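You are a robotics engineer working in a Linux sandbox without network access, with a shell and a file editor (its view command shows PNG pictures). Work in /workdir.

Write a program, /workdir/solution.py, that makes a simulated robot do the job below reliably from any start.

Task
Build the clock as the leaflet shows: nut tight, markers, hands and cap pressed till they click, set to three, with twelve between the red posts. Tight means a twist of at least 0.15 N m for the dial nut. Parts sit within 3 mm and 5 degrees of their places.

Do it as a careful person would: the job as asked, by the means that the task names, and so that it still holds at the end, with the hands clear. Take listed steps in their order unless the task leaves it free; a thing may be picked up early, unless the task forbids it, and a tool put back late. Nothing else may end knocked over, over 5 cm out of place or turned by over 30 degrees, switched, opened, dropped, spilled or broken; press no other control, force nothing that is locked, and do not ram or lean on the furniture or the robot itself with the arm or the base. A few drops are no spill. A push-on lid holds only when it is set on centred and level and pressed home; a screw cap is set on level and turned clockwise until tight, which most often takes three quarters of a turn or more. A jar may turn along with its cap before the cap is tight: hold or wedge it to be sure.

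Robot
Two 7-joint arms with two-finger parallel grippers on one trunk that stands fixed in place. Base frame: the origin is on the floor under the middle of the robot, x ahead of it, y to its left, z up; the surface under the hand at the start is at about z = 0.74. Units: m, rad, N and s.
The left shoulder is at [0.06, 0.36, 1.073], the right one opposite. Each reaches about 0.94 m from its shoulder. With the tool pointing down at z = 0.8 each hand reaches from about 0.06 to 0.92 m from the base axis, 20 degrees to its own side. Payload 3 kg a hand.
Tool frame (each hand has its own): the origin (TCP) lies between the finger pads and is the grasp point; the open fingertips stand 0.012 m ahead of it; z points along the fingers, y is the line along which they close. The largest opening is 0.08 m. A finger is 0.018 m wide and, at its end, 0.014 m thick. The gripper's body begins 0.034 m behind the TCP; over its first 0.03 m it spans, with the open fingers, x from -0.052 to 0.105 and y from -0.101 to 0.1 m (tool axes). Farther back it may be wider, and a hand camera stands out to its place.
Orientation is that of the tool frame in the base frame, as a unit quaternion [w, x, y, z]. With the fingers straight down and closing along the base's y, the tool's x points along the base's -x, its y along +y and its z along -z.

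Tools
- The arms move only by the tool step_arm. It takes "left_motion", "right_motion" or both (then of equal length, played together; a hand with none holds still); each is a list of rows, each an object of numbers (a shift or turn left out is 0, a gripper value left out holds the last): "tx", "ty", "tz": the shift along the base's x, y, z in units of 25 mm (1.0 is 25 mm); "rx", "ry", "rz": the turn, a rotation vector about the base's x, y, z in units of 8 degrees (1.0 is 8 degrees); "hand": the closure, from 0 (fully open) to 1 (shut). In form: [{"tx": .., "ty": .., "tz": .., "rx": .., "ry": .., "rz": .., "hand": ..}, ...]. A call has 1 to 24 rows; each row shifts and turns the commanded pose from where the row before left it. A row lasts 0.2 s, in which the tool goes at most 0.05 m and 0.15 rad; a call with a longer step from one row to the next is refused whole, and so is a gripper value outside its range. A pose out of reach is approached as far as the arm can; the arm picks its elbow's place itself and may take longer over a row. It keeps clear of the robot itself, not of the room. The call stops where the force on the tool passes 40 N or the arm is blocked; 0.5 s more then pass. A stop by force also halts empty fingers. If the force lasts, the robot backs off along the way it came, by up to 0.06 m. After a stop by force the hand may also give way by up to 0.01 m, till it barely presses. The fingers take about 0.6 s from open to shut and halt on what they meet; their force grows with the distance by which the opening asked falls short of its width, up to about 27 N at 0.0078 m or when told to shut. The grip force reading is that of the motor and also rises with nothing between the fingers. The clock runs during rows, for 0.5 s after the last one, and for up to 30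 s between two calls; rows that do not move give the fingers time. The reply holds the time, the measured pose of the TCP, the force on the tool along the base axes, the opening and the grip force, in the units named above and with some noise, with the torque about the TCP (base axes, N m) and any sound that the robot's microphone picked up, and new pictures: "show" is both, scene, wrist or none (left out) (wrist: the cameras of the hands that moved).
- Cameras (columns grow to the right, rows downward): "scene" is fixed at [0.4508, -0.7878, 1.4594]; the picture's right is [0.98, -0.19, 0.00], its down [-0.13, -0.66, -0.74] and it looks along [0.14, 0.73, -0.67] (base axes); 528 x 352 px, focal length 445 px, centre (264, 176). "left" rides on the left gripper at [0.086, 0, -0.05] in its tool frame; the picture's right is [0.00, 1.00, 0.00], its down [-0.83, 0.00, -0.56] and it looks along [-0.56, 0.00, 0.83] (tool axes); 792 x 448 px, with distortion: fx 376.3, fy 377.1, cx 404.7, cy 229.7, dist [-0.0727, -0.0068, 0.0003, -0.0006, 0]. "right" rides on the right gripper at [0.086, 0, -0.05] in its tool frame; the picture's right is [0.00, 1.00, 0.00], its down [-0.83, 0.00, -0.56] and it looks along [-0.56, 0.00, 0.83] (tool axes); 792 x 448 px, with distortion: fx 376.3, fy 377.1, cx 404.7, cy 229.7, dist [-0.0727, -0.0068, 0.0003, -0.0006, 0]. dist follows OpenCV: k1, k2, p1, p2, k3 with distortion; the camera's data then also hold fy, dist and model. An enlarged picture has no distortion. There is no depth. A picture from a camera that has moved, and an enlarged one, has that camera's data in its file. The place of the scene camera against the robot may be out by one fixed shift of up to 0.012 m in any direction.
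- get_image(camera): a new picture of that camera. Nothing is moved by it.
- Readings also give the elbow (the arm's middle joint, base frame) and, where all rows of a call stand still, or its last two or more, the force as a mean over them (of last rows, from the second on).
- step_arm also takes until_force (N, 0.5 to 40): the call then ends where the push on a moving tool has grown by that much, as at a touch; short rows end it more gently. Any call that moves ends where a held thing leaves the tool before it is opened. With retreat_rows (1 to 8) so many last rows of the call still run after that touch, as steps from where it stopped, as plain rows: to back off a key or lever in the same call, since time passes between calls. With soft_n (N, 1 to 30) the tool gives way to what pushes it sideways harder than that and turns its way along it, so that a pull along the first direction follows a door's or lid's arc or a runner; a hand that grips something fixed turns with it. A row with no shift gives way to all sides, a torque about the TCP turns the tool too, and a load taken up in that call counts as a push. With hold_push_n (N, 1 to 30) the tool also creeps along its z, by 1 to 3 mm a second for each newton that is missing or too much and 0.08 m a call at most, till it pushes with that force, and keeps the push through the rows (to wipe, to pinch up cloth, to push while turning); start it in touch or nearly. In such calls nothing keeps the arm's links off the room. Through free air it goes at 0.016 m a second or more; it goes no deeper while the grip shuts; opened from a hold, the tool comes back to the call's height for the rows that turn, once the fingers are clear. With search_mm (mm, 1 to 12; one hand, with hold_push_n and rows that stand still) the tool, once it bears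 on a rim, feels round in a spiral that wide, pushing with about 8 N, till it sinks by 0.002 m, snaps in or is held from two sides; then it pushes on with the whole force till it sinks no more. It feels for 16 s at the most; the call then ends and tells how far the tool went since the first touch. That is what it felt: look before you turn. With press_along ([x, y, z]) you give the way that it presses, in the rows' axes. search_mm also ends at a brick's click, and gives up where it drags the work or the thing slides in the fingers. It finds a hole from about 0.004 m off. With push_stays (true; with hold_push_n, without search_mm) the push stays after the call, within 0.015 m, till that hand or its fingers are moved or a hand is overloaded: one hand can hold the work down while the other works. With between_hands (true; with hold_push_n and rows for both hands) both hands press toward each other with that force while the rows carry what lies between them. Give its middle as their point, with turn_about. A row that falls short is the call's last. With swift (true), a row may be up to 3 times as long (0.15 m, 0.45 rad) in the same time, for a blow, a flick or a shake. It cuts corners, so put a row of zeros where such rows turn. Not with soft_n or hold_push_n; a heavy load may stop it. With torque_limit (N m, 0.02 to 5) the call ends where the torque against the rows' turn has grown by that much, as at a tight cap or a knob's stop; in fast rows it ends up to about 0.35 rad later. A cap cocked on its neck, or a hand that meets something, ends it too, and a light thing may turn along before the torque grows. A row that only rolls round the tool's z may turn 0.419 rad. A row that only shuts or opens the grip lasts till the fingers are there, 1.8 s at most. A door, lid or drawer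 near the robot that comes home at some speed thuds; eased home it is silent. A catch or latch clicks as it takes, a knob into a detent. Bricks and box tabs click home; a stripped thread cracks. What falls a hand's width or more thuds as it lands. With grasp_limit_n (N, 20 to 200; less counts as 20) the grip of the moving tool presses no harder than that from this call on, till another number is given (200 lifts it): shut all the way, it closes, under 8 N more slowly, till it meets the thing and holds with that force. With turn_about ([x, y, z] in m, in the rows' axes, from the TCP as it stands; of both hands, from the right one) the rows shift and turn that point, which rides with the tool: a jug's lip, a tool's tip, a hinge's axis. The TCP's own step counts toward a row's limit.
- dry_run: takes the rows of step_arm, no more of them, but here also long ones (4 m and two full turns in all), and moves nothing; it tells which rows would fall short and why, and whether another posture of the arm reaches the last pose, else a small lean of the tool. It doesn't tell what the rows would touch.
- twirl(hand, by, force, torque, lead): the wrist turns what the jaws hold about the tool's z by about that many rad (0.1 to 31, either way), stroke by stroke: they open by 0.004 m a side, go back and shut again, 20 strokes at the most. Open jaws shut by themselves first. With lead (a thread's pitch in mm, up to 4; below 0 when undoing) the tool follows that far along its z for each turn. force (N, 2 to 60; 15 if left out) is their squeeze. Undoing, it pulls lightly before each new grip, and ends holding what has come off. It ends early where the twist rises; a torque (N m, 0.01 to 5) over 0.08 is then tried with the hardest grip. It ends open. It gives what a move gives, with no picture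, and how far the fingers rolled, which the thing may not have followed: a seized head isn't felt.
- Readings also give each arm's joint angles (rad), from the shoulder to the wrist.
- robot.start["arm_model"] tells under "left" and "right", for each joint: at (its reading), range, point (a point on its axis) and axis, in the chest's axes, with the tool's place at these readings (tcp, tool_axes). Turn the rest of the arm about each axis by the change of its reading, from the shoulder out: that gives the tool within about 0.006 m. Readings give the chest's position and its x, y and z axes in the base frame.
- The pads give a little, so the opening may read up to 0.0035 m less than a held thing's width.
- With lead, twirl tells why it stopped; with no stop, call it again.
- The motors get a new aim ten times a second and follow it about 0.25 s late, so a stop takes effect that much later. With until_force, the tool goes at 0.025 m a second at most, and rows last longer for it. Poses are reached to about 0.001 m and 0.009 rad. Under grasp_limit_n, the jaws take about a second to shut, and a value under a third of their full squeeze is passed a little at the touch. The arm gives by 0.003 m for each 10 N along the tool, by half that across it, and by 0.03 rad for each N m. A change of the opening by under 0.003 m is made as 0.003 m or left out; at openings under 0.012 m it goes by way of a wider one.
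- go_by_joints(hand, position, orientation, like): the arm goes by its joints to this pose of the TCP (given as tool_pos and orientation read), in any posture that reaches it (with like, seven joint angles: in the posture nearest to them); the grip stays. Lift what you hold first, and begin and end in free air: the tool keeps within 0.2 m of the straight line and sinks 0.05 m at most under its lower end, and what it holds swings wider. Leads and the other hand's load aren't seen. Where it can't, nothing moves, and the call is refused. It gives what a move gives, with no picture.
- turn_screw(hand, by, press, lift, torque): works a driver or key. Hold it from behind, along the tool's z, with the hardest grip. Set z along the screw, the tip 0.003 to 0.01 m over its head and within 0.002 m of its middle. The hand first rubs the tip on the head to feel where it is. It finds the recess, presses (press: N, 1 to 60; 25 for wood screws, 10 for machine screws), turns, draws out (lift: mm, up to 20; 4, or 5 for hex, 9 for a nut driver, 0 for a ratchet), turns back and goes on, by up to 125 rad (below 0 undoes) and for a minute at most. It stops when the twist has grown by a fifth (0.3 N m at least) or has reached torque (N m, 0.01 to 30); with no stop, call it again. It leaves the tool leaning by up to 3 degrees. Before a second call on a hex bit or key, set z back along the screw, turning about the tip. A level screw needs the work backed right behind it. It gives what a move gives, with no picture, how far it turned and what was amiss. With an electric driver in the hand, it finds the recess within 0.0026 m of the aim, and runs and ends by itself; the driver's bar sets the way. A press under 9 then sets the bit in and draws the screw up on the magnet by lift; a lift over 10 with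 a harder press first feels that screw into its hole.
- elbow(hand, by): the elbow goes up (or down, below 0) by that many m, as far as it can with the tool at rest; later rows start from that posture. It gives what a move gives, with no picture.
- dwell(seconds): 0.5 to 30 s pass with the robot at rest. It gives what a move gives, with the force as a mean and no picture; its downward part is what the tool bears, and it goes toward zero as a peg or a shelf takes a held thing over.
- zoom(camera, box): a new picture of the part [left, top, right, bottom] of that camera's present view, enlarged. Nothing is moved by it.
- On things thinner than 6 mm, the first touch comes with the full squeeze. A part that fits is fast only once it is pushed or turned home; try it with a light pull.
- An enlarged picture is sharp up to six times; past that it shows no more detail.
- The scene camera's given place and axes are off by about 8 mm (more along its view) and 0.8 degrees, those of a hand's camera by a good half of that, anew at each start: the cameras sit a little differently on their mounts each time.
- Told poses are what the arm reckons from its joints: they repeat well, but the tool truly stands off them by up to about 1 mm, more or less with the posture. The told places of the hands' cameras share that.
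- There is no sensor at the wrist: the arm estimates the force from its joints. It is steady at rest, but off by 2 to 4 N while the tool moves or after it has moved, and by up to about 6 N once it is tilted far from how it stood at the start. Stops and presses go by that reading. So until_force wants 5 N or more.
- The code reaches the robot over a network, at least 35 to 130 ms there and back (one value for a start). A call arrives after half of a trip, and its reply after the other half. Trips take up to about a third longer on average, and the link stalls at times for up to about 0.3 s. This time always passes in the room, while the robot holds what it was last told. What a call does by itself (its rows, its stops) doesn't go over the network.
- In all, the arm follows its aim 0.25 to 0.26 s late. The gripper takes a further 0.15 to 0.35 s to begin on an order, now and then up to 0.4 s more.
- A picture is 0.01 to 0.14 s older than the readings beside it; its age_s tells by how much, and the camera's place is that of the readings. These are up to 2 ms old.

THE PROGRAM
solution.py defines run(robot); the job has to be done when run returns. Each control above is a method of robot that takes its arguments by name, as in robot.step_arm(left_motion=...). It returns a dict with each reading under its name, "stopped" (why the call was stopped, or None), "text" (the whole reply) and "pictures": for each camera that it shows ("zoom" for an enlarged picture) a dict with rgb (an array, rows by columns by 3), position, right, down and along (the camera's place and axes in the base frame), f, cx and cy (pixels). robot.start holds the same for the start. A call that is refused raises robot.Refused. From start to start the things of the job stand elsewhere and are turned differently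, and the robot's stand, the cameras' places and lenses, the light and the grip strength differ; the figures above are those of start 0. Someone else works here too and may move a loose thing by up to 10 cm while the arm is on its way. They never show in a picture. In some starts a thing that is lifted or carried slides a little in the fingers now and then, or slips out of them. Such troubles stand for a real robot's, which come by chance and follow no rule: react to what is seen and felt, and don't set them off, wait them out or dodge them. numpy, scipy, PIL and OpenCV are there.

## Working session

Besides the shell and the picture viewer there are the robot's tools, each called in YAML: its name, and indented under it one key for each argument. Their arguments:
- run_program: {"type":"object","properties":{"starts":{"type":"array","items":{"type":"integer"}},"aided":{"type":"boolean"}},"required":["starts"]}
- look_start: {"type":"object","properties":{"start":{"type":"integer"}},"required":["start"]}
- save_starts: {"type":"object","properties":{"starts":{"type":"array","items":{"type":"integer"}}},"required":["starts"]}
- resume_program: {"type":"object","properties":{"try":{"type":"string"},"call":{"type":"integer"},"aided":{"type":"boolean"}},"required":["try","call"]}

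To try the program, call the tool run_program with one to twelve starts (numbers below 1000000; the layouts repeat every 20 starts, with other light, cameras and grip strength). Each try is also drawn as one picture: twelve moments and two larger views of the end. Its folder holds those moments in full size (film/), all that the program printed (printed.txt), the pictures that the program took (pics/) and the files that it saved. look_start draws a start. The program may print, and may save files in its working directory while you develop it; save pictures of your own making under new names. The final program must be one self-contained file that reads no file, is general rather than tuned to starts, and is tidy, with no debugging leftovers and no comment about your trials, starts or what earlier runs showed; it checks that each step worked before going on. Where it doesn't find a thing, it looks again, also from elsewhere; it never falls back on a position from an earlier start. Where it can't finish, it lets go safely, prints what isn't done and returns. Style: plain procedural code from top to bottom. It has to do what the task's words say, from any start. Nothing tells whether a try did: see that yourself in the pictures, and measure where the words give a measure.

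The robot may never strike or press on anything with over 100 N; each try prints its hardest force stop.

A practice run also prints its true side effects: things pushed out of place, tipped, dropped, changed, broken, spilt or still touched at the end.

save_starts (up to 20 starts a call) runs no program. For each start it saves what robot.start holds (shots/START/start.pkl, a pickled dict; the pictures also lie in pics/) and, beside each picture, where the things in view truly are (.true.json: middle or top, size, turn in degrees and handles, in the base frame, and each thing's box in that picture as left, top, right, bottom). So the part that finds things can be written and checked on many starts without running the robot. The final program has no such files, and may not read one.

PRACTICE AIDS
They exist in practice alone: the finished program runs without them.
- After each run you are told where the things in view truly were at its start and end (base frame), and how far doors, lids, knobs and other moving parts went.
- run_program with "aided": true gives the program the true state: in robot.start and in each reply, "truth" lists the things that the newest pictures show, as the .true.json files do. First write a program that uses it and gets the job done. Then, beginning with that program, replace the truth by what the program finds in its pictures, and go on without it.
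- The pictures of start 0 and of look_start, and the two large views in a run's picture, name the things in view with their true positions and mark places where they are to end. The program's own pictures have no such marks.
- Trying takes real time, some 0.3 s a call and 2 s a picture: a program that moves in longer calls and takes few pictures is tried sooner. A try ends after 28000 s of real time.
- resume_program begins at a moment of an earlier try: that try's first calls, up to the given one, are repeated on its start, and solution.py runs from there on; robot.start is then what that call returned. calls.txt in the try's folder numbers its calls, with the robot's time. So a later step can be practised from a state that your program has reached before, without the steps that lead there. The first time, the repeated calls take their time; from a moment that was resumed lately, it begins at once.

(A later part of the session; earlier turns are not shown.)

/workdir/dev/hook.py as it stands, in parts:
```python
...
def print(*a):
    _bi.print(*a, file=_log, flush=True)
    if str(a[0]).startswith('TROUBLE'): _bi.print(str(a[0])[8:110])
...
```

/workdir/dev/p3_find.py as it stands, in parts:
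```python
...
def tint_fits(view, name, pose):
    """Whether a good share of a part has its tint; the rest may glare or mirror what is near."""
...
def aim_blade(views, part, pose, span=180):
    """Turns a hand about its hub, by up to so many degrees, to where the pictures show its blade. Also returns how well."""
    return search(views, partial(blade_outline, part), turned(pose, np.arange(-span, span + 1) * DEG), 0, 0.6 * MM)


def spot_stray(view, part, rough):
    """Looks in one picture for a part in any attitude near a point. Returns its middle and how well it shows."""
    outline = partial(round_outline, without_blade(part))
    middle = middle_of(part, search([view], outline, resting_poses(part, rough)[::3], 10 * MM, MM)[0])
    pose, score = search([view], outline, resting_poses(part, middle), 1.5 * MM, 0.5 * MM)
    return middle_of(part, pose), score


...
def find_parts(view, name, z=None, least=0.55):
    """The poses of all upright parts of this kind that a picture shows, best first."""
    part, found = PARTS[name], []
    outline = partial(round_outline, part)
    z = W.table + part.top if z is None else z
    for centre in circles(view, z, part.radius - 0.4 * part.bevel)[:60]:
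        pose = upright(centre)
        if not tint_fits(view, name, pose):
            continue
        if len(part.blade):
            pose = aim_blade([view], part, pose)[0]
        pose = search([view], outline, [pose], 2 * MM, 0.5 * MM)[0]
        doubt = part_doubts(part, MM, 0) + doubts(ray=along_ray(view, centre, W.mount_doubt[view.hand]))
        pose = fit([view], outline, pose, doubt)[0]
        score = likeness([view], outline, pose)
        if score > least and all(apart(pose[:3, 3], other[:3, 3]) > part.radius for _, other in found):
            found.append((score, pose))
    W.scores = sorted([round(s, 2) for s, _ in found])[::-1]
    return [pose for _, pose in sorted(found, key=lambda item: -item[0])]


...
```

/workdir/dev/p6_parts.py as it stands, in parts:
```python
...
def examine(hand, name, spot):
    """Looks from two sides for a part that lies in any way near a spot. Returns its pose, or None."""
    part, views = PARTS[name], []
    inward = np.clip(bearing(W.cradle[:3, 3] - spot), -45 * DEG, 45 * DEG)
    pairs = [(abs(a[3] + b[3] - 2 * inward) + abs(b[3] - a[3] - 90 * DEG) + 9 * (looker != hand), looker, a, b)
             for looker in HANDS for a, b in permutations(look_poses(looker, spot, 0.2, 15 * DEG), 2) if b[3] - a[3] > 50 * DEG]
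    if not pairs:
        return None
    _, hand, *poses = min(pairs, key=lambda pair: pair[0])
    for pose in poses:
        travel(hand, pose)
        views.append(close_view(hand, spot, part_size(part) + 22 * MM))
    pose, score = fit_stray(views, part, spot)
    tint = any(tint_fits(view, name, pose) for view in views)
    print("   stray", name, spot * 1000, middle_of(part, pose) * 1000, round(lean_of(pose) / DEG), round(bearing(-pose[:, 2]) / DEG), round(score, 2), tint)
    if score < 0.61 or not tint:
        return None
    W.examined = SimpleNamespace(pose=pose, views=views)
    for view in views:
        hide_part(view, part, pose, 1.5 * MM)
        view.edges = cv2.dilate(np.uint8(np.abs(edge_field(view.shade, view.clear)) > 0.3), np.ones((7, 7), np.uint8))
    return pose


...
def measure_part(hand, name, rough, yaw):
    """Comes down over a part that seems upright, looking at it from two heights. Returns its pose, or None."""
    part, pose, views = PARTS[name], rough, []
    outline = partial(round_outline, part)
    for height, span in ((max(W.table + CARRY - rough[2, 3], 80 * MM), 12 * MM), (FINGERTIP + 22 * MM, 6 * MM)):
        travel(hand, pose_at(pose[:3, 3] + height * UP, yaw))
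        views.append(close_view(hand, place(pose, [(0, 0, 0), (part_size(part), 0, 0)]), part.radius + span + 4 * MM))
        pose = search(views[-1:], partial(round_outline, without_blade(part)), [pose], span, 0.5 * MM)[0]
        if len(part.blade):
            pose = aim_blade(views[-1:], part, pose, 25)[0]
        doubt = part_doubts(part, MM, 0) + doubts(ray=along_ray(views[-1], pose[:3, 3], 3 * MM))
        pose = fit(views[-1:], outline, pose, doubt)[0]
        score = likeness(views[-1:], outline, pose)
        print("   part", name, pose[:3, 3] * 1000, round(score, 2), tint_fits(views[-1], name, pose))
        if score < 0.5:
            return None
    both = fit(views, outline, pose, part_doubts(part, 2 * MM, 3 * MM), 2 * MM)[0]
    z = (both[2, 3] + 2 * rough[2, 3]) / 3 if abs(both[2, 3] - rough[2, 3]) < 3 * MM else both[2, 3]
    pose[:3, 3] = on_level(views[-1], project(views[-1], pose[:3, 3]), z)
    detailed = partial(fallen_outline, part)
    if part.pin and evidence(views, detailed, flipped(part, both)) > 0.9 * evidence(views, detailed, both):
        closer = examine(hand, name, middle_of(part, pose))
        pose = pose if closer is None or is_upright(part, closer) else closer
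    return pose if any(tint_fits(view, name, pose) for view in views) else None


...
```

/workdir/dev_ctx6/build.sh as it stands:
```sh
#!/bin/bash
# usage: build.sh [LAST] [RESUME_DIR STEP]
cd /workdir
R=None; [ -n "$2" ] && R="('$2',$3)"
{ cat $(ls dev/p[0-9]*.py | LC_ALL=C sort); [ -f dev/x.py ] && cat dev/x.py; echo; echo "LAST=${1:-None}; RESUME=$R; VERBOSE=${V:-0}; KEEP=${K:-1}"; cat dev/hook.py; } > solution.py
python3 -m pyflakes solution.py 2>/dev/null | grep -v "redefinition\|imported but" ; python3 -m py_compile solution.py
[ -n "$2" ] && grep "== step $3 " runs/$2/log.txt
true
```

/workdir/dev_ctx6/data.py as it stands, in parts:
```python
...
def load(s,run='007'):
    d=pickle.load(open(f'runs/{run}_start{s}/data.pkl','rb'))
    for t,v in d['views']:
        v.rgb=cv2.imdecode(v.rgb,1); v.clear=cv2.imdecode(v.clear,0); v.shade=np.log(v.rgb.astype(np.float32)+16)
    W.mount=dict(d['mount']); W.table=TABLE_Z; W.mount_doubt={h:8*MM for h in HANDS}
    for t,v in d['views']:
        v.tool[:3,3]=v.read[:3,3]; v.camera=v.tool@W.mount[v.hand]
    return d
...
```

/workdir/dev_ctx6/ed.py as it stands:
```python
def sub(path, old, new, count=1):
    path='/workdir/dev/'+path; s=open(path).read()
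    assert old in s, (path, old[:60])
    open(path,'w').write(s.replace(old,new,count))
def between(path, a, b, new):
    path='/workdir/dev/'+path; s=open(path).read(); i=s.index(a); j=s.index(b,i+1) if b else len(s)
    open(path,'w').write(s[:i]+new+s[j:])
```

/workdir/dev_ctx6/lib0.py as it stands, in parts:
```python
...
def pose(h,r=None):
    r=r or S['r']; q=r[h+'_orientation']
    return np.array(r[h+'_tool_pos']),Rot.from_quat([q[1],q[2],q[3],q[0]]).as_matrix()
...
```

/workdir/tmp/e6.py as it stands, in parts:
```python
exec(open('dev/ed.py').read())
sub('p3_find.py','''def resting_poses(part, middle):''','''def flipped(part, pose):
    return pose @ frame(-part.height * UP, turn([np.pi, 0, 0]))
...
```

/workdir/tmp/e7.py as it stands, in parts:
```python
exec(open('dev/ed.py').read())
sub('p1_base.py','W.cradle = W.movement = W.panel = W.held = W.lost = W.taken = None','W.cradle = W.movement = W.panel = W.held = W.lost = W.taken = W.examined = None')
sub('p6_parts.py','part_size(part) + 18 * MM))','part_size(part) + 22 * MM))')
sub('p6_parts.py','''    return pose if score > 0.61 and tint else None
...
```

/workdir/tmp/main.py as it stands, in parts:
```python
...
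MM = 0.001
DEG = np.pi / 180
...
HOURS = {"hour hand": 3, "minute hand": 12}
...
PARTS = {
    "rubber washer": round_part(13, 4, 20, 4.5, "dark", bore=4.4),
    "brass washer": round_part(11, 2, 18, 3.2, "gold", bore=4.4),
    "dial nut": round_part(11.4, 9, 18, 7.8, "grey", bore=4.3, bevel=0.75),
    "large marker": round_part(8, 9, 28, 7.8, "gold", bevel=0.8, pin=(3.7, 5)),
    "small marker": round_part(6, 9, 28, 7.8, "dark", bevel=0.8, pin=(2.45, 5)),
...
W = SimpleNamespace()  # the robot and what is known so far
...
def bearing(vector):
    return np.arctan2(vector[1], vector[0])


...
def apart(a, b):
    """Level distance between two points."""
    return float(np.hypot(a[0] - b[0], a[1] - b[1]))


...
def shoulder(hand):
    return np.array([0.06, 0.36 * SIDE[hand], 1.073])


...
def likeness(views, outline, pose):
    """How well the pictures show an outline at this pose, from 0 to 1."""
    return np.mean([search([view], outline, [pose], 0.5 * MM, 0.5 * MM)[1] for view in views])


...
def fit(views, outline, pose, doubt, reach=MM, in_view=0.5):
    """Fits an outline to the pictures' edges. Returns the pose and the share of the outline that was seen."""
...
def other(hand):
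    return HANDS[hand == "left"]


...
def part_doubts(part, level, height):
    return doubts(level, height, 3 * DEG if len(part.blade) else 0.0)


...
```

```bash
cd /workdir; cat > /tmp/e.py <<'E'
exec(open('dev/ed.py').read())
sub('p3_find.py','''def spot_stray(''','''def looks_like(views, name, pose):
    """Whether the part at a pose has this kind's tint and, if it is one of the clock's hands, not the other one's blade."""
    if name in HOURS and name != max(HOURS, key=lambda kind: aim_blade(views, PARTS[kind], pose, 15)[1]):
        return False
    return any(tint_fits(view, name, pose) for view in views)


def spot_stray(''')
sub('p3_find.py','''        if score > least and all(apart(pose[:3, 3], other[:3, 3]) > part.radius for _, other in found):
''','''        new = all(apart(pose[:3, 3], known[:3, 3]) > part.radius for _, known in found)
        if score > least and new and looks_like([view], name, pose):
''')
sub('p6_parts.py','tint = any(tint_fits(view, name, pose) for view in views)','tint = looks_like(views, name, pose)')
sub('p6_parts.py','return pose if any(tint_fits(view, name, pose) for view in views) else None','return pose if looks_like(views, name, pose) else None')
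E
python3 /tmp/e.py; cat > dev/t27.py <<'E'
exec(open('dev/th.py').read())
import time
for f in sorted(glob.glob('runs/*/ck3.pkl'))+['runs/037_start59/ck19.pkl']:
    n,d=pickle.load(open(f,'rb')); vars(W).update(d)
    out=[]
    for v in W.views:
        v.shade=v.shade.astype('f4')
        for name in HOURS:
            ps=find_parts(v,name)
            for p,s in zip(ps,W.scores): out.append(f"{v.hand[0]} {name[:4]} {np.round(p[:2,3]*1000)} d{apart(p[:3,3],shoulder('right'))*1000:.0f} {s}")
    print(f[5:16],len(W.views),' | '.join(out))
E
time python3 dev/t27.py 2>&1 | tail -40
```

```text
009_start14 3 l minu [601. 216.] d790 0.85 | r hour [ 403. -367.] d343 0.91 | r minu [ 403. -367.] d343 0.69 | r hour [ 403. -367.] d343 0.92 | r minu [ 403. -367.] d343 0.7
010_start14 3 l minu [601. 216.] d790 0.85 | r hour [ 403. -367.] d343 0.91 | r minu [ 403. -367.] d343 0.69 | r hour [ 403. -367.] d343 0.92 | r minu [ 403. -367.] d343 0.7
011_start14 3 l minu [601. 216.] d790 0.85 | r hour [ 403. -367.] d343 0.91 | r minu [ 403. -367.] d343 0.69 | r hour [ 403. -367.] d343 0.92 | r minu [ 403. -367.] d343 0.7
024_start0/ 3 l minu [737. 173.] d862 0.91 | r hour [ 532. -381.] d472 0.88 | r hour [741. 165.] d860 0.72 | r hour [ 532. -381.] d472 0.89 | r minu [741. 164.] d859 0.85
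024_start3/ 3 l minu [784. 223.] d930 0.85 | r hour [ 558. -359.] d498 0.85 | r minu [ 558. -359.] d498 0.67 | r hour [ 558. -359.] d498 0.86 | r minu [ 558. -359.] d498 0.68
024_start6/ 2 l minu [554. 142.] d705 0.91
024_start9/ 2 l minu [748. 172.] d870 0.87 | r hour [ 543. -431.] d489 0.87
025_start26 2 l minu [554. 143.] d705 0.91
025_start3/ 3 l minu [785. 222.] d930 0.86 | r hour [ 558. -359.] d498 0.86 | r minu [ 557. -359.] d497 0.7 | r hour [ 558. -360.] d498 0.87 | r minu [ 557. -360.] d497 0.7
025_start9/ 2 l minu [750. 173.] d872 0.87 | r hour [ 543. -430.] d488 0.82
026_start21 2 l minu [617. 262.] d835 0.86 | r hour [ 409. -339.] d349 0.88
026_start22 2 l minu [686. 210.] d847 0.89 | r hour [ 463. -363.] d403 0.86
026_start24 3 l minu [714. 266.] d906 0.88 | r hour [ 534. -262.] d484 0.89 | r hour [ 534. -263.] d484 0.88
026_start25 2 l minu [721. 222.] d880 0.87 | r hour [ 502. -387.] d443 0.85
026_start27 3 l minu [677. 172.] d815 0.9 | r hour [ 466. -379.] d406 0.85 | r hour [ 466. -379.] d406 0.85
026_start28 3 l minu [730. 175.] d858 0.9 | r hour [ 520. -446.] d468 0.87 | r minu [728. 181.] d859 0.83 | r minu [ 520. -446.] d468 0.63 | r hour [ 520. -446.] d468 0.87 | r minu [728. 181.] d860 0.83 | r minu [ 520. -446.] d468 0.62
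026_start30 2 l minu [615. 118.] d732 0.86 | r minu [618. 120.] d736 0.86
026_start31 6 l minu [690. 158.] d816 0.88 | r hour [ 447. -397.] d389 0.89 | r minu [691. 152.] d813 0.85 | r minu [ 447. -397.] d389 0.64 | r hour [ 447. -398.] d389 0.89 | r minu [692. 152.] d813 0.85 | r minu [ 447. -398.] d389 0.62 | r hour [ 447. -398.] d389 0.92 | r minu [ 447. -398.] d389 0.63 | r hour [ 446. -399.] d388 0.88 | r minu [ 446. -398.] d387 0.68
026_start32 2 l minu [682. 157.] d809 0.84 | r hour [ 450. -390.] d391 0.85 | r minu [684. 157.] d810 0.87
026_start33 2 l minu [681. 175.] d819 0.88 | r hour [ 447. -413.] d391 0.87 | r minu [681. 175.] d820 0.81
027_start21 2 l minu [617. 262.] d835 0.86 | r hour [ 409. -339.] d349 0.88
029_start35 2 r minu [694. 179.] d832 0.83 | l minu [696. 178.] d833 0.9
029_start36 2 l minu [631. 226.] d818 0.88
029_start37 6 r hour [ 463. -326.] d404 0.89 | r hour [ 463. -323.] d404 0.89 | r hour [ 461. -327.] d402 0.86 | r minu [694. 251.] d880 0.78 | l minu [693. 254.] d882 0.85 | l minu [692. 254.] d882 0.85
029_start38 2 l minu [670. 191.] d822 0.9
029_start39 1 
029_start41 2 l minu [618. 261.] d835 0.88
029_start47 3 r hour [ 465. -380.] d405 0.82 | l minu [678. 175.] d818 0.89 | r hour [ 465. -380.] d405 0.84
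029_start50 1 r minu [616. 121.] d735 0.84
030_start39 2 l minu [603. 178.] d764 0.88
032_start50 2 r minu [617. 121.] d736 0.85 | l minu [618. 120.] d736 0.88
037_start59 2 l minu [603. 177.] d763 0.91
037_start59 1 l minu [603. 177.] d763 0.91
real	3m6.533s
user	2m56.353s
sys	0m9.084s
```

```bash
cd /workdir; cat > dev/t27.py <<'E'
exec(open('dev/th.py').read())
import main
main.looks_like=lambda *a: True
def sc(views,kind,pose):
    part=PARTS[kind]
    p,a=aim_blade(views,part,pose)
    p2=fit(views,partial(round_outline,part),p,part_doubts(part,MM,MM))[0]
    return f"{kind[0]} {a:.2f} {likeness(views,partial(blade_outline,part),p2):.2f} y{bearing(p2[:,0])/DEG:.0f}"
for f in ['runs/009_start14/ck3.pkl','runs/024_start0/ck3.pkl','runs/024_start3/ck3.pkl','runs/026_start28/ck3.pkl','runs/026_start31/ck3.pkl','runs/037_start59/ck19.pkl']:
    n,d=pickle.load(open(f,'rb')); vars(W).update(d)
    for v in W.views[:2]:
        v.shade=v.shade.astype('f4')
        for name in HOURS:
            ps=find_parts(v,name)
            for p,s in zip(ps,list(W.scores)): print(f[5:16],f"{v.hand[0]} {name[:4]} {np.round(p[:3,3]*1000)} y{bearing(p[:,0])/DEG:.0f} {s}",[sc([v],k,p) for k in HOURS])
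E
time python3 dev/t27.py 2>&1 | tail -40
```

```text
009_start14 l hour [601. 216. 757.] y-14 0.56 ['h 0.39 0.40 y-14', 'm 0.92 0.94 y-18']
009_start14 l minu [601. 216. 757.] y-18 0.85 ['h 0.39 0.40 y-14', 'm 0.94 0.95 y-18']
009_start14 r hour [ 403. -367.  757.] y-8 0.91 ['h 0.95 0.96 y-8', 'm 0.29 0.30 y100']
009_start14 r minu [ 403. -367.  757.] y102 0.69 ['h 0.95 0.96 y-8', 'm 0.29 0.30 y100']
024_start0/ l hour [738. 173. 757.] y-85 0.67 ['h 0.50 0.48 y-86', 'm 0.96 0.97 y-87']
024_start0/ l minu [737. 173. 757.] y-87 0.91 ['h 0.51 0.51 y-90', 'm 0.97 0.97 y-87']
024_start0/ r hour [ 532. -381.  757.] y-163 0.88 ['h 0.97 0.97 y-163', 'm 0.16 0.17 y-159']
024_start0/ r hour [741. 165. 757.] y-86 0.72 ['h 0.71 0.74 y-86', 'm 0.57 0.57 y-89']
024_start0/ r minu [741. 165. 757.] y-89 0.81 ['h 0.73 0.74 y-86', 'm 0.57 0.57 y-89']
024_start3/ l hour [784. 223. 758.] y-92 0.62 ['h 0.53 0.53 y-92', 'm 0.98 0.98 y-89']
024_start3/ l minu [784. 223. 758.] y-89 0.85 ['h 0.53 0.53 y-92', 'm 0.98 0.98 y-89']
024_start3/ r hour [ 558. -359.  757.] y-95 0.85 ['h 0.94 0.95 y-95', 'm 0.45 0.46 y98']
024_start3/ r minu [ 558. -359.  758.] y97 0.67 ['h 0.93 0.95 y-95', 'm 0.46 0.46 y97']
026_start28 l hour [731. 175. 757.] y-93 0.64 ['h 0.47 0.49 y-93', 'm 0.97 0.97 y-90']
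026_start28 l minu [730. 175. 757.] y-90 0.9 ['h 0.47 0.48 y-93', 'm 0.97 0.97 y-90']
026_start28 r hour [ 520. -446.  756.] y-83 0.87 ['h 0.93 0.95 y-83', 'm 0.20 0.20 y65']
026_start28 r hour [728. 181. 757.] y-93 0.6 ['h 0.54 0.53 y-89', 'm 0.98 0.98 y-90']
026_start28 r minu [728. 181. 757.] y-90 0.83 ['h 0.53 0.54 y-89', 'm 0.98 0.98 y-90']
026_start28 r minu [ 520. -446.  757.] y65 0.63 ['h 0.95 0.95 y-83', 'm 0.20 0.20 y65']
026_start31 l hour [690. 158. 757.] y-145 0.62 ['h 0.47 0.47 y-145', 'm 0.95 0.98 y-141']
026_start31 l minu [690. 158. 757.] y-141 0.88 ['h 0.48 0.47 y-145', 'm 0.98 0.98 y-141']
026_start31 r hour [ 447. -397.  756.] y-100 0.89 ['h 0.95 0.95 y-100', 'm 0.22 0.23 y80']
026_start31 r hour [691. 152. 757.] y-138 0.6 ['h 0.37 0.39 y-138', 'm 0.98 0.98 y-141']
026_start31 r minu [691. 152. 757.] y-141 0.85 ['h 0.38 0.39 y-138', 'm 0.98 0.98 y-141']
026_start31 r minu [ 447. -397.  757.] y81 0.64 ['h 0.94 0.95 y-100', 'm 0.21 0.22 y81']
037_start59 l hour [603. 177. 757.] y-95 0.61 ['h 0.39 0.40 y-95', 'm 0.90 0.96 y-91']
037_start59 l minu [603. 177. 757.] y-91 0.91 ['h 0.39 0.40 y-95', 'm 0.96 0.96 y-91']
real	0m38.572s
user	0m36.052s
sys	0m1.941s
```

```bash
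cd /workdir; sed -i 's/aim_blade(views, PARTS\[kind\], pose, 15)\[1\]/aim_blade(views, PARTS[kind], pose)[1]/' dev/p3_find.py; cat dev/p5_movement.py dev/p7_panel.py; dev/build.sh 23 037_start59 19
```

```text
# ---------------------------------------------------------------- the movement

def cradle_guesses(hand):
    if W.cradle is not None:
        yield W.cradle
    for view in look_around(hand):
        rough = find_cradle(view)
        if rough is not None:
            yield rough


def measure_cradle(hand):
    """Takes a close look at the cradle, and looks around for it if it is not where it was. What it bears moves with it."""
    for rough in cradle_guesses(hand):
        travel(hand, viewpoint(hand, rough[:3, 3] + 30 * MM * UP, 0.27, 0.0, 15 * DEG))
        view = close_view(hand, place(rough, [(x, y, SEAT) for x in (-0.1, 0.1) for y in (-0.1, 0.1)]), 20 * MM)
        start = upright(np.r_[rough[:2, 3], W.table], bearing(rough[:, 0]))
        pose = search([view], cradle_outline, turned(start, np.arange(-4, 5) * DEG), 8 * MM, MM)[0]
        pose, seen = fit([view], cradle_outline, pose, doubts(2 * MM, 0.3 * MM, 2 * DEG), 1.5 * MM)
        print("   cradle", pose[:3, 3] * 1000, round(bearing(pose[:, 0]) / DEG, 1), round(seen, 2))
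        if seen > 0.5:
            W.cradle = pose
            W.movement = pose @ frame(POCKET_FLOOR * UP)
            W.panel = pose @ frame((SEAT + PANEL_THICKNESS) * UP)
            return
    raise Trouble("the cradle was not found")


def measure_movement(hand, rough):
    """The movement's pose from two sides, or None."""
    views = []
    for yaw in (-45, 45):
        poses = [viewpoint(hand, rough[:3, 3] + 20 * MM * UP, 0.2, yaw * DEG, pitch * DEG) for pitch in (5, 12, 19, 26)]
        travel(hand, min(poses, key=partial(cramped, hand)))
        views.append(close_view(hand, rough[:3, 3] + 20 * MM * UP, 60 * MM))
    pose, seen = fit_movement(views, rough)
    print("   movement", pose[:3, 3] * 1000, turn_vector(pose[:3, :3]) / DEG, round(seen, 2))
    return pose if seen > 0.65 else None


def take_movement(hand, pose):
    """Grips the movement by its bush; the jaws close along its lean, which sets it upright."""
    lean, yaw = lean_of(pose), bearing(pose[:, 0])
    yaws = bearing(pose[:, 2]) + np.array([-90, 90]) * DEG if lean > 4 * DEG else np.arange(0, 360, 15) * DEG
    change, tips = bearing(W.cradle[:, 0]) - yaw, CASE_HEIGHT + 6 * MM + 18 * MM * np.tan(lean)
    position = place(pose, [0, 0, tips + 4 * MM]) + (FINGERTIP - 4 * MM) * UP
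    options = [(max(abs(first), abs(second)) + 5 * abs(pitch) + cramped(hand, pose_at(position, first, pitch)) / MM, first, pitch)
               for first in yaw_choices(hand, position, yaws) for pitch in np.array([0, 6, -6, 12, -12, 18]) * DEG
               for second in yaw_choices(hand, W.cradle[:3, 3], [first + change])]
    if not options:
        raise Trouble("the wrist cannot turn the movement to the notch")
    goal = pose_at(position, *min(options)[1:])
    set_jaws(hand, 26 * MM)
    travel(hand, raised(goal, 45 * MM))
    view = close_view(hand, pose[:3, 3] + 20 * MM * UP, 50 * MM)
    seen = fit([view], movement_outline, pose, doubts(2 * MM), 2 * MM)[1]
    if seen < 0.55 or touch_down(hand, goal[2], step=3 * MM) or pose_now(hand)[2] > goal[2] + 3 * MM or not grip(hand, 2 * SHAFT[0][0]):
        raise Trouble("the movement could not be gripped")
    hold(hand, "movement", upright(goal[:3] - (tips + FINGERTIP) * UP, yaw))
    move(hand, raised(goal, 30 * MM), 0.05)
    rise(hand)


def measure_held_movement():
    """Measures again how the movement sits in the jaws."""
    hand, held = W.held.hand, W.held.pose
    view = close_view(hand, place(tool_now(hand) @ held, [0, 0, 20 * MM]), 50 * MM)
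    poses = turned(view.tool @ held, np.arange(-12, 13, 3) * DEG)
    pose = search([view], movement_outline, poses, 8 * MM, MM, view.tool[:3, [0, 2]].T)[0]
    pose, seen = fit([view], movement_outline, pose, doubts(2 * MM, 3 * MM, 5 * DEG, 4 * DEG), 2 * MM)
    change = inverse(view.tool @ held) @ pose
    print("   held movement", change[:3, 3] * 1000, turn_vector(change[:3, :3]) / DEG, round(seen, 2))
    if seen > 0.5:
        W.held.pose = inverse(view.tool) @ pose


def tool_for(goal):
    """The tool pose that brings the held thing to this pose."""
    hand = W.held.hand
    pose = tool_pose(goal @ inverse(W.held.pose), 0.0)
    choices = yaw_choices(hand, pose[:3], [pose[3]])
    pose[3] = min(choices, key=lambda yaw: abs(yaw - W.aim[hand][3])) if choices else pose[3]
    return pose


def locate_movement(hand):
    for view in look_around(hand):
        for rough in find_movements(view):
            pose = measure_movement(hand, rough)
            if pose is not None:
                return pose
    raise Trouble("the movement was not found")


def in_pocket(pose):
    off = inverse(W.movement) @ pose
    return np.linalg.norm(off[:3, 3]) < 2.5 * MM and np.linalg.norm(turn_vector(off[:3, :3])) < 4 * DEG


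def lower_movement():
    """Lays the held movement into the cradle's pocket, with its hanger in the notch on the red side."""
    hand = W.held.hand
    measure_held_movement()
    travel(hand, raised(tool_for(W.movement), 40 * MM))
    view = close_view(hand, place(W.cradle, [(x, y, SEAT) for x in (-0.1, 0.1) for y in (-0.1, 0.1)]), 20 * MM)
    corners = [(x, y, z) for x in (-32 * MM, 50 * MM) for y in (-32 * MM, 32 * MM) for z in (0, CASE_HEIGHT)]
    hide(view, place(view.tool @ W.held.pose, corners))
    pose = search([view], cradle_outline, [W.cradle], 4 * MM, MM)[0]
    pose, seen = fit([view], cradle_outline, pose, doubts(MM, yaw=DEG), 1.5 * MM, 0.25)
    print("   cradle again", (pose - W.cradle)[:3, 3] * 1000, round(seen, 2))
    if seen < 0.55 or apart(pose[:3, 3], W.cradle[:3, 3]) > 2 * MM:
        raise Trouble("the cradle is not where it was")
    measure_held_movement()
    goal = tool_for(W.movement)
    move(hand, raised(goal, 9 * MM), 0.1)
    touch_down(hand, goal[2] - 4 * MM)
    print("   movement down", (pose_now(hand) - goal)[:3] * 1000)
    let_go()


def seat_movement():
    hand = "right"
    if W.cradle is None:
        measure_cradle(hand)
    pose = locate_movement(hand) if W.held is None else None
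    for _ in range(3):
        if W.held is None:
            if in_pocket(pose):
                W.lost = None
                return
            take_movement(hand, pose)
        lower_movement()
        pose = measure_movement(hand, W.movement)
        if pose is None:
            raise Trouble("the movement is not in the cradle")
    raise Trouble("the movement does not sit in its pocket")


# ---------------------------------------------------------------- the panel
# It is too wide for one pair of jaws and too low to be pinched by its faces, so it is carried between the
# shut left fingers and the two open right fingers, which lean so that their tips reach under its edges.

def square(pose):
    """The same square thing with its x axis toward the side that faces most nearly forward."""
    yaw = bearing(pose[:, 0])
    return pose @ upright((0, 0, 0), wrap(yaw, np.pi / 2) - yaw)


def measure_panel(hand, rough):
    travel(hand, viewpoint(hand, rough[:3, 3], 0.24, 0.0, 15 * DEG))
    view = close_view(hand, place(rough, hole_places()), 35 * MM)
    pose = search([view], panel_outline, turned(rough, np.arange(-8, 9) * DEG), 16 * MM, MM)[0]
    pose = fit([view], panel_outline, pose, doubts(4 * MM, 8 * MM, 3 * DEG, 4 * DEG), 4 * MM)[0]
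    pose, seen = fit([view], panel_outline, pose, doubts(2 * MM, MM, 2 * DEG, 0.5 * DEG))
    print("   panel", pose[:3, 3] * 1000, turn_vector(pose[:3, :3]) / DEG, round(seen, 2))
    return pose if seen > 0.6 else None


def locate_panel():
    for view in look_around("right"):
        rough = find_panel(view, W.table + PANEL_ON_BLOCK)
        panel = None if rough is None else measure_panel("right", rough)
        if panel is not None:
            return square(panel)
    raise Trouble("the panel was not found")


def panel_grips(panel):
    """For each hand, the tool pose at which its fingers just touch the panel's lower edge."""
    grips = {}
    for hand, x in (("left", -38 * MM), ("right", -12 * MM)):
        edge = place(panel, [x, SIDE[hand] * PANEL_HALF, -PANEL_THICKNESS])
        if hand == "left":
            pose = pose_at(edge, azimuth(hand, edge) - 170 * DEG, 22 * DEG)
            touch = [8.5 * MM, 12 * MM, 9 * MM]
        else:
            pose = pose_at(edge, bearing(panel[:, 0]) + 90 * DEG, -10 * DEG)
            touch = [-9 * MM, 0, 7 * MM]
        pose[:3] -= tool_frame(pose)[:3, :3] @ touch
        grips[hand] = pose
    return grips


def shifted(pose, shift):
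    return pose + np.r_[shift, 0, 0, 0]


def drag_panel(panel, shift):
    """Slides the panel on what bears it with the two right fingertips. Returns its new pose."""
    hand = "right"
    start = pose_at(panel[:3, 3] + FINGERTIP * UP)
    set_jaws(hand, 24 * MM)
    travel(hand, raised(start, 8 * MM))
    touch_down(hand, start[2] - 6 * MM, 8)
    push(hand, 10, 1.0)
    play(lines({hand: shifted(W.aim[hand], shift)}, 0.02), hold_push_n=10)
    lift(hand, 40 * MM)
    moved = measure_panel(hand, frame(shift) @ panel)
    return locate_panel() if moved is None else square(moved)


def panel_in_hands(guess):
    """The pose of the panel between the hands, as the left camera sees it."""
    view = close_view("left", place(guess, hole_places()), 20 * MM)
    pose = search([view], panel_outline, turned(guess, np.arange(-4, 5) * DEG), 8 * MM, 0.5 * MM)[0]
    pose, seen = fit([view], panel_outline, pose, doubts(2 * MM, 3 * MM, 2 * DEG, 1.5 * DEG), 1.5 * MM)
    print("   carried", pose[:3, 3] * 1000, (pose - guess)[:3, 3] * 1000, turn_vector(pose[:3, :3]) / DEG, round(seen, 2))
    if seen < 0.4:
        raise Trouble("the panel is not between the hands")
    return pose


def carry(panel, goal, speed):
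    """Moves both hands as one, so that the panel goes from one pose to another. Returns where it then is."""
    change = np.r_[goal[:3, 3] - panel[:3, 3], turn_vector(goal[:3, :3] @ panel[:3, :3].T)]
    steps = int(np.ceil(max(1, (np.linalg.norm(change[:3]) + 0.15 * np.linalg.norm(change[3:])) / (0.2 * speed))))
    moves = [frame(panel[:3, 3] + share * change[:3], turn(share * change[3:]) @ panel[:3, :3]) @ inverse(panel)
             for share in np.arange(1, steps + 1) / steps]
    stopped = play({hand: [tool_pose(step @ tool_frame(W.aim[hand]), W.aim[hand][3]) for step in moves] for hand in HANDS})
    if stopped:
        raise Trouble(f"carrying the panel was stopped: {stopped}")
    return panel_in_hands(goal)


def across():
    """The level direction from the left hand to the right one."""
    return unit(np.r_[(W.aim["right"] - W.aim["left"])[:2], 0])


def close_hands(by, speed):
    play(lines({hand: shifted(W.aim[hand], SIDE[hand] * by * across()) for hand in HANDS}, speed))


def clasp_panel(panel):
    """Brings a hand to either side of the panel and presses them together."""
    grips, gap = panel_grips(panel), 7 * MM
    print("   spare", [(round(spare_reach(h, grips[h]), 3), round(spare_roll(h, grips[h]) / DEG)) for h in HANDS])
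    inward = unit(np.r_[(grips["right"] - grips["left"])[:2], 0])
    wide = {hand: shifted(grips[hand], -SIDE[hand] * gap * inward) for hand in HANDS}
    set_jaws("left", 0)
    set_jaws("right", FULL_OPENING)
    travel("right", raised(wide["right"], 0.1))
    cross("left", shifted(wide["left"], [-0.08, 0.12, 0.1]))
    move("left", raised(wide["left"], 0.1))
    move_hands({hand: raised(wide[hand], 20 * MM) for hand in HANDS}, 0.1)
    if apart(panel_in_hands(panel)[:3, 3], panel[:3, 3]) > 5 * MM or any(touch_down(hand, wide[hand][2], 8, 2 * MM) for hand in HANDS):
        raise Trouble("the hands do not come down beside the panel")
    rest()
    free = {hand: reading(hand, "contact_force") for hand in HANDS}
    close_hands(gap, 0.02)
    for _ in range(16):
        rest()
        squeeze = [-SIDE[hand] * (reading(hand, "contact_force") - free[hand]) @ inward for hand in HANDS]
        if np.mean(squeeze) > 15:
            print("   squeeze", np.array(squeeze), _)
            return
        close_hands(0.8 * MM, 0.02)
    raise Trouble("the hands do not close on the panel")


def cradle_stayed(panel):
    """Whether the left camera, past the carried panel, sees the cradle where it was."""
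    view = close_view("left", place(W.cradle, [(x, y, SEAT) for x in (-0.1, 0.1) for y in (-0.1, 0.1)]), 10 * MM)
    hide(view, place(panel, [(x, y, z) for x in (-0.093, 0.093) for y in (-0.093, 0.093) for z in (0, -PANEL_THICKNESS)]))
    cradle, cradle_score = search([view], cradle_outline, [W.cradle], 8 * MM, MM)
    movement, movement_score = search([view], movement_outline, [W.movement], 8 * MM, MM)
    print("   stayed", (cradle - W.cradle)[:3, 3] * 1000, round(cradle_score, 2), (movement - W.movement)[:3, 3] * 1000, round(movement_score, 2))
    return any(score > 0.25 and apart(pose[:3, 3], former[:3, 3]) < 3.5 * MM
               for score, pose, former in ((cradle_score, cradle, W.cradle), (movement_score, movement, W.movement)))


def carry_panel(panel):
    """Lifts the clasped panel over the shaft and lowers it down the bush, trying a little to each side if it bears on it.
    If the cradle has been moved meanwhile, the panel goes back onto its block."""
    def over(height, aside=np.zeros(3)):
        return upright(shaft_point(height + PANEL_THICKNESS) + aside, bearing(square(W.cradle)[:, 0]))

    home, high, bush = panel_in_hands(panel), over(SHAFT[-1][1] + 15 * MM), SHAFT[0][1]
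    lifted = frame((high[2, 3] - home[2, 3]) * UP) @ home
    panel = carry(home, lifted, 0.03)
    panel = carry(panel, frame(0.17 * unit((lifted - high)[:3, 3])) @ high, 0.06)
    if not cradle_stayed(panel):
        carry(carry(panel, lifted, 0.06), frame(-2 * MM * UP) @ home, 0.02)
        raise Trouble("the cradle is not where it was")
    panel = carry(panel, high, 0.06)
    panel = carry(panel, over(SHAFT[-1][1] + 3 * MM), 0.015)
    for aside in [np.zeros(3), *(0.8 * MM * heading(np.arange(6) * np.pi / 3))]:
        panel = carry(panel, over(bush + 2 * MM, aside), 0.015)
        panel = carry(panel, over(bush - 3 * MM, aside), 0.015)
        if panel[2, 3] < over(bush - 1.5 * MM)[2, 3]:
            panel = carry(panel, over(27 * MM), 0.015)
            carry(panel, over(22 * MM), 0.015)
            return


def seat_panel():
    views = []
    for yaw in (-45, 45):
        travel("left", viewpoint("left", shaft_point(40 * MM), 0.17, yaw * DEG, 0.0))
        views.append(close_view("left", shaft_point(40 * MM), 30 * MM))
    measure_shaft(views, partial(shaft_outline, above=27 * MM))
    panel = locate_panel()
    if apart(panel[:3, 3], W.movement[:3, 3]) > 12 * MM:
        for _ in range(2):
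            short = 22 * MM - spare_reach("left", panel_grips(panel)["left"])
            shift = min(0.75 * short, 42 * MM - W.dragged)
            if shift > 4 * MM:
                moved = drag_panel(panel, shift * panel[:3, :3] @ np.array([-1, 1, 0]))
                W.dragged, panel = W.dragged + np.abs(moved - panel)[:2, 3].max(), moved
        try:
            W.two = True
            clasp_panel(panel)
            carry_panel(panel)
        finally:
            close_hands(-10 * MM, 0.01)
            W.aim = {hand: pose_now(hand) for hand in HANDS}
            move_hands({hand: raised(W.aim[hand], max(0.0, W.table + 0.17 - W.aim[hand][2])) for hand in HANDS}, 0.1)
            W.two = False
        W.views.clear()
        panel = measure_panel("right", W.panel)
    for _ in range(4):
        if panel is None:
            break
        if abs(panel[2, 3] - W.panel[2, 3]) < 1.5 * MM and lean_of(panel) < 1.2 * DEG and apart(panel[:3, 3], W.cradle[:3, 3]) < 3 * MM:
            W.panel_seated = True
            return
        panel = drag_panel(panel, np.r_[(W.cradle - panel)[:2, 3], 0])
    raise Trouble("the panel does not lie in the cradle")
== step 19 hour hand call 677 real 598 elbow y 0.31
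```

resume_program:
  try: "037_start59"
  call: 677

```text
start 59: the program ran to its end; ended at 2926 s after 1287 calls; force stops 4, the hardest at 40 N; side effects: none; picture: runs/038_start59/film.png
truly, at the start (base frame, m): clock cradle middle [0.49, -0.11, 0.772], turned -90.0 degrees; clock movement middle [0.345, -0.303, 0.779], turned -4.0 degrees; rubber washer middle [0.533, 0.217, 0.758], turned -91.0 degrees; poured panel middle [0.535, -0.396, 0.792], turned -96.0 degrees; brass washer middle [0.532, 0.163, 0.757], turned -91.0 degrees; dial nut middle [0.532, 0.108, 0.753], turned -91.0 degrees; large marker middle [0.378, 0.219, 0.761], turned -91.0 degrees; small marker middle [0.422, 0.218, 0.761], turned -91.0 degrees; small marker middle [0.422, 0.172, 0.761], turned -91.0 degrees; large marker middle [0.378, 0.173, 0.761], turned -91.0 degrees; small marker middle [0.421, 0.126, 0.761], turned -91.0 degrees; small marker middle [0.42, 0.08, 0.761], turned -91.0 degrees; large marker middle [0.377, 0.127, 0.761], turned -91.0 degrees; small marker middle [0.466, 0.218, 0.761], turned -91.0 degrees; small marker middle [0.466, 0.172, 0.761], turned -91.0 degrees; large marker middle [0.376, 0.081, 0.761], turned -91.0 degrees
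truly, at the end (base frame, m): clock cradle middle [0.488, -0.11, 0.772], turned -90.0 degrees; rubber washer middle [0.488, -0.11, 0.792], turned -88.0 degrees; poured panel middle [0.488, -0.11, 0.797], turned -90.0 degrees; brass washer middle [0.488, -0.109, 0.801], turned -97.0 degrees; dial nut middle [0.488, -0.11, 0.807], turned -129.0 degrees; large marker middle [0.561, -0.109, 0.802], turned -91.0 degrees; small marker middle [0.424, -0.073, 0.802], turned -91.0 degrees; small marker middle [0.524, -0.046, 0.802], turned -90.0 degrees; large marker middle [0.488, -0.037, 0.802], turned -91.0 degrees; small marker middle [0.451, -0.046, 0.802], turned -91.0 degrees; small marker middle [0.451, -0.173, 0.802], turned -46.0 degrees; large marker middle [0.415, -0.11, 0.802], turned -90.0 degrees; small marker middle [0.551, -0.073, 0.802], turned -91.0 degrees; small marker middle [0.524, -0.173, 0.802], turned -91.0 degrees; large marker middle [0.488, -0.183, 0.802], turned -76.0 degrees; small marker middle [0.424, -0.146, 0.802], turned -91.0 degrees
hour hand: the hour hand was not found
hour hand: the hour hand was not found
hour hand: the hour hand was not found
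hour hand: the hour hand was not found
hour hand: the hour hand was not found
hour hand: the hour hand was not found
GAVE UP hour hand
```

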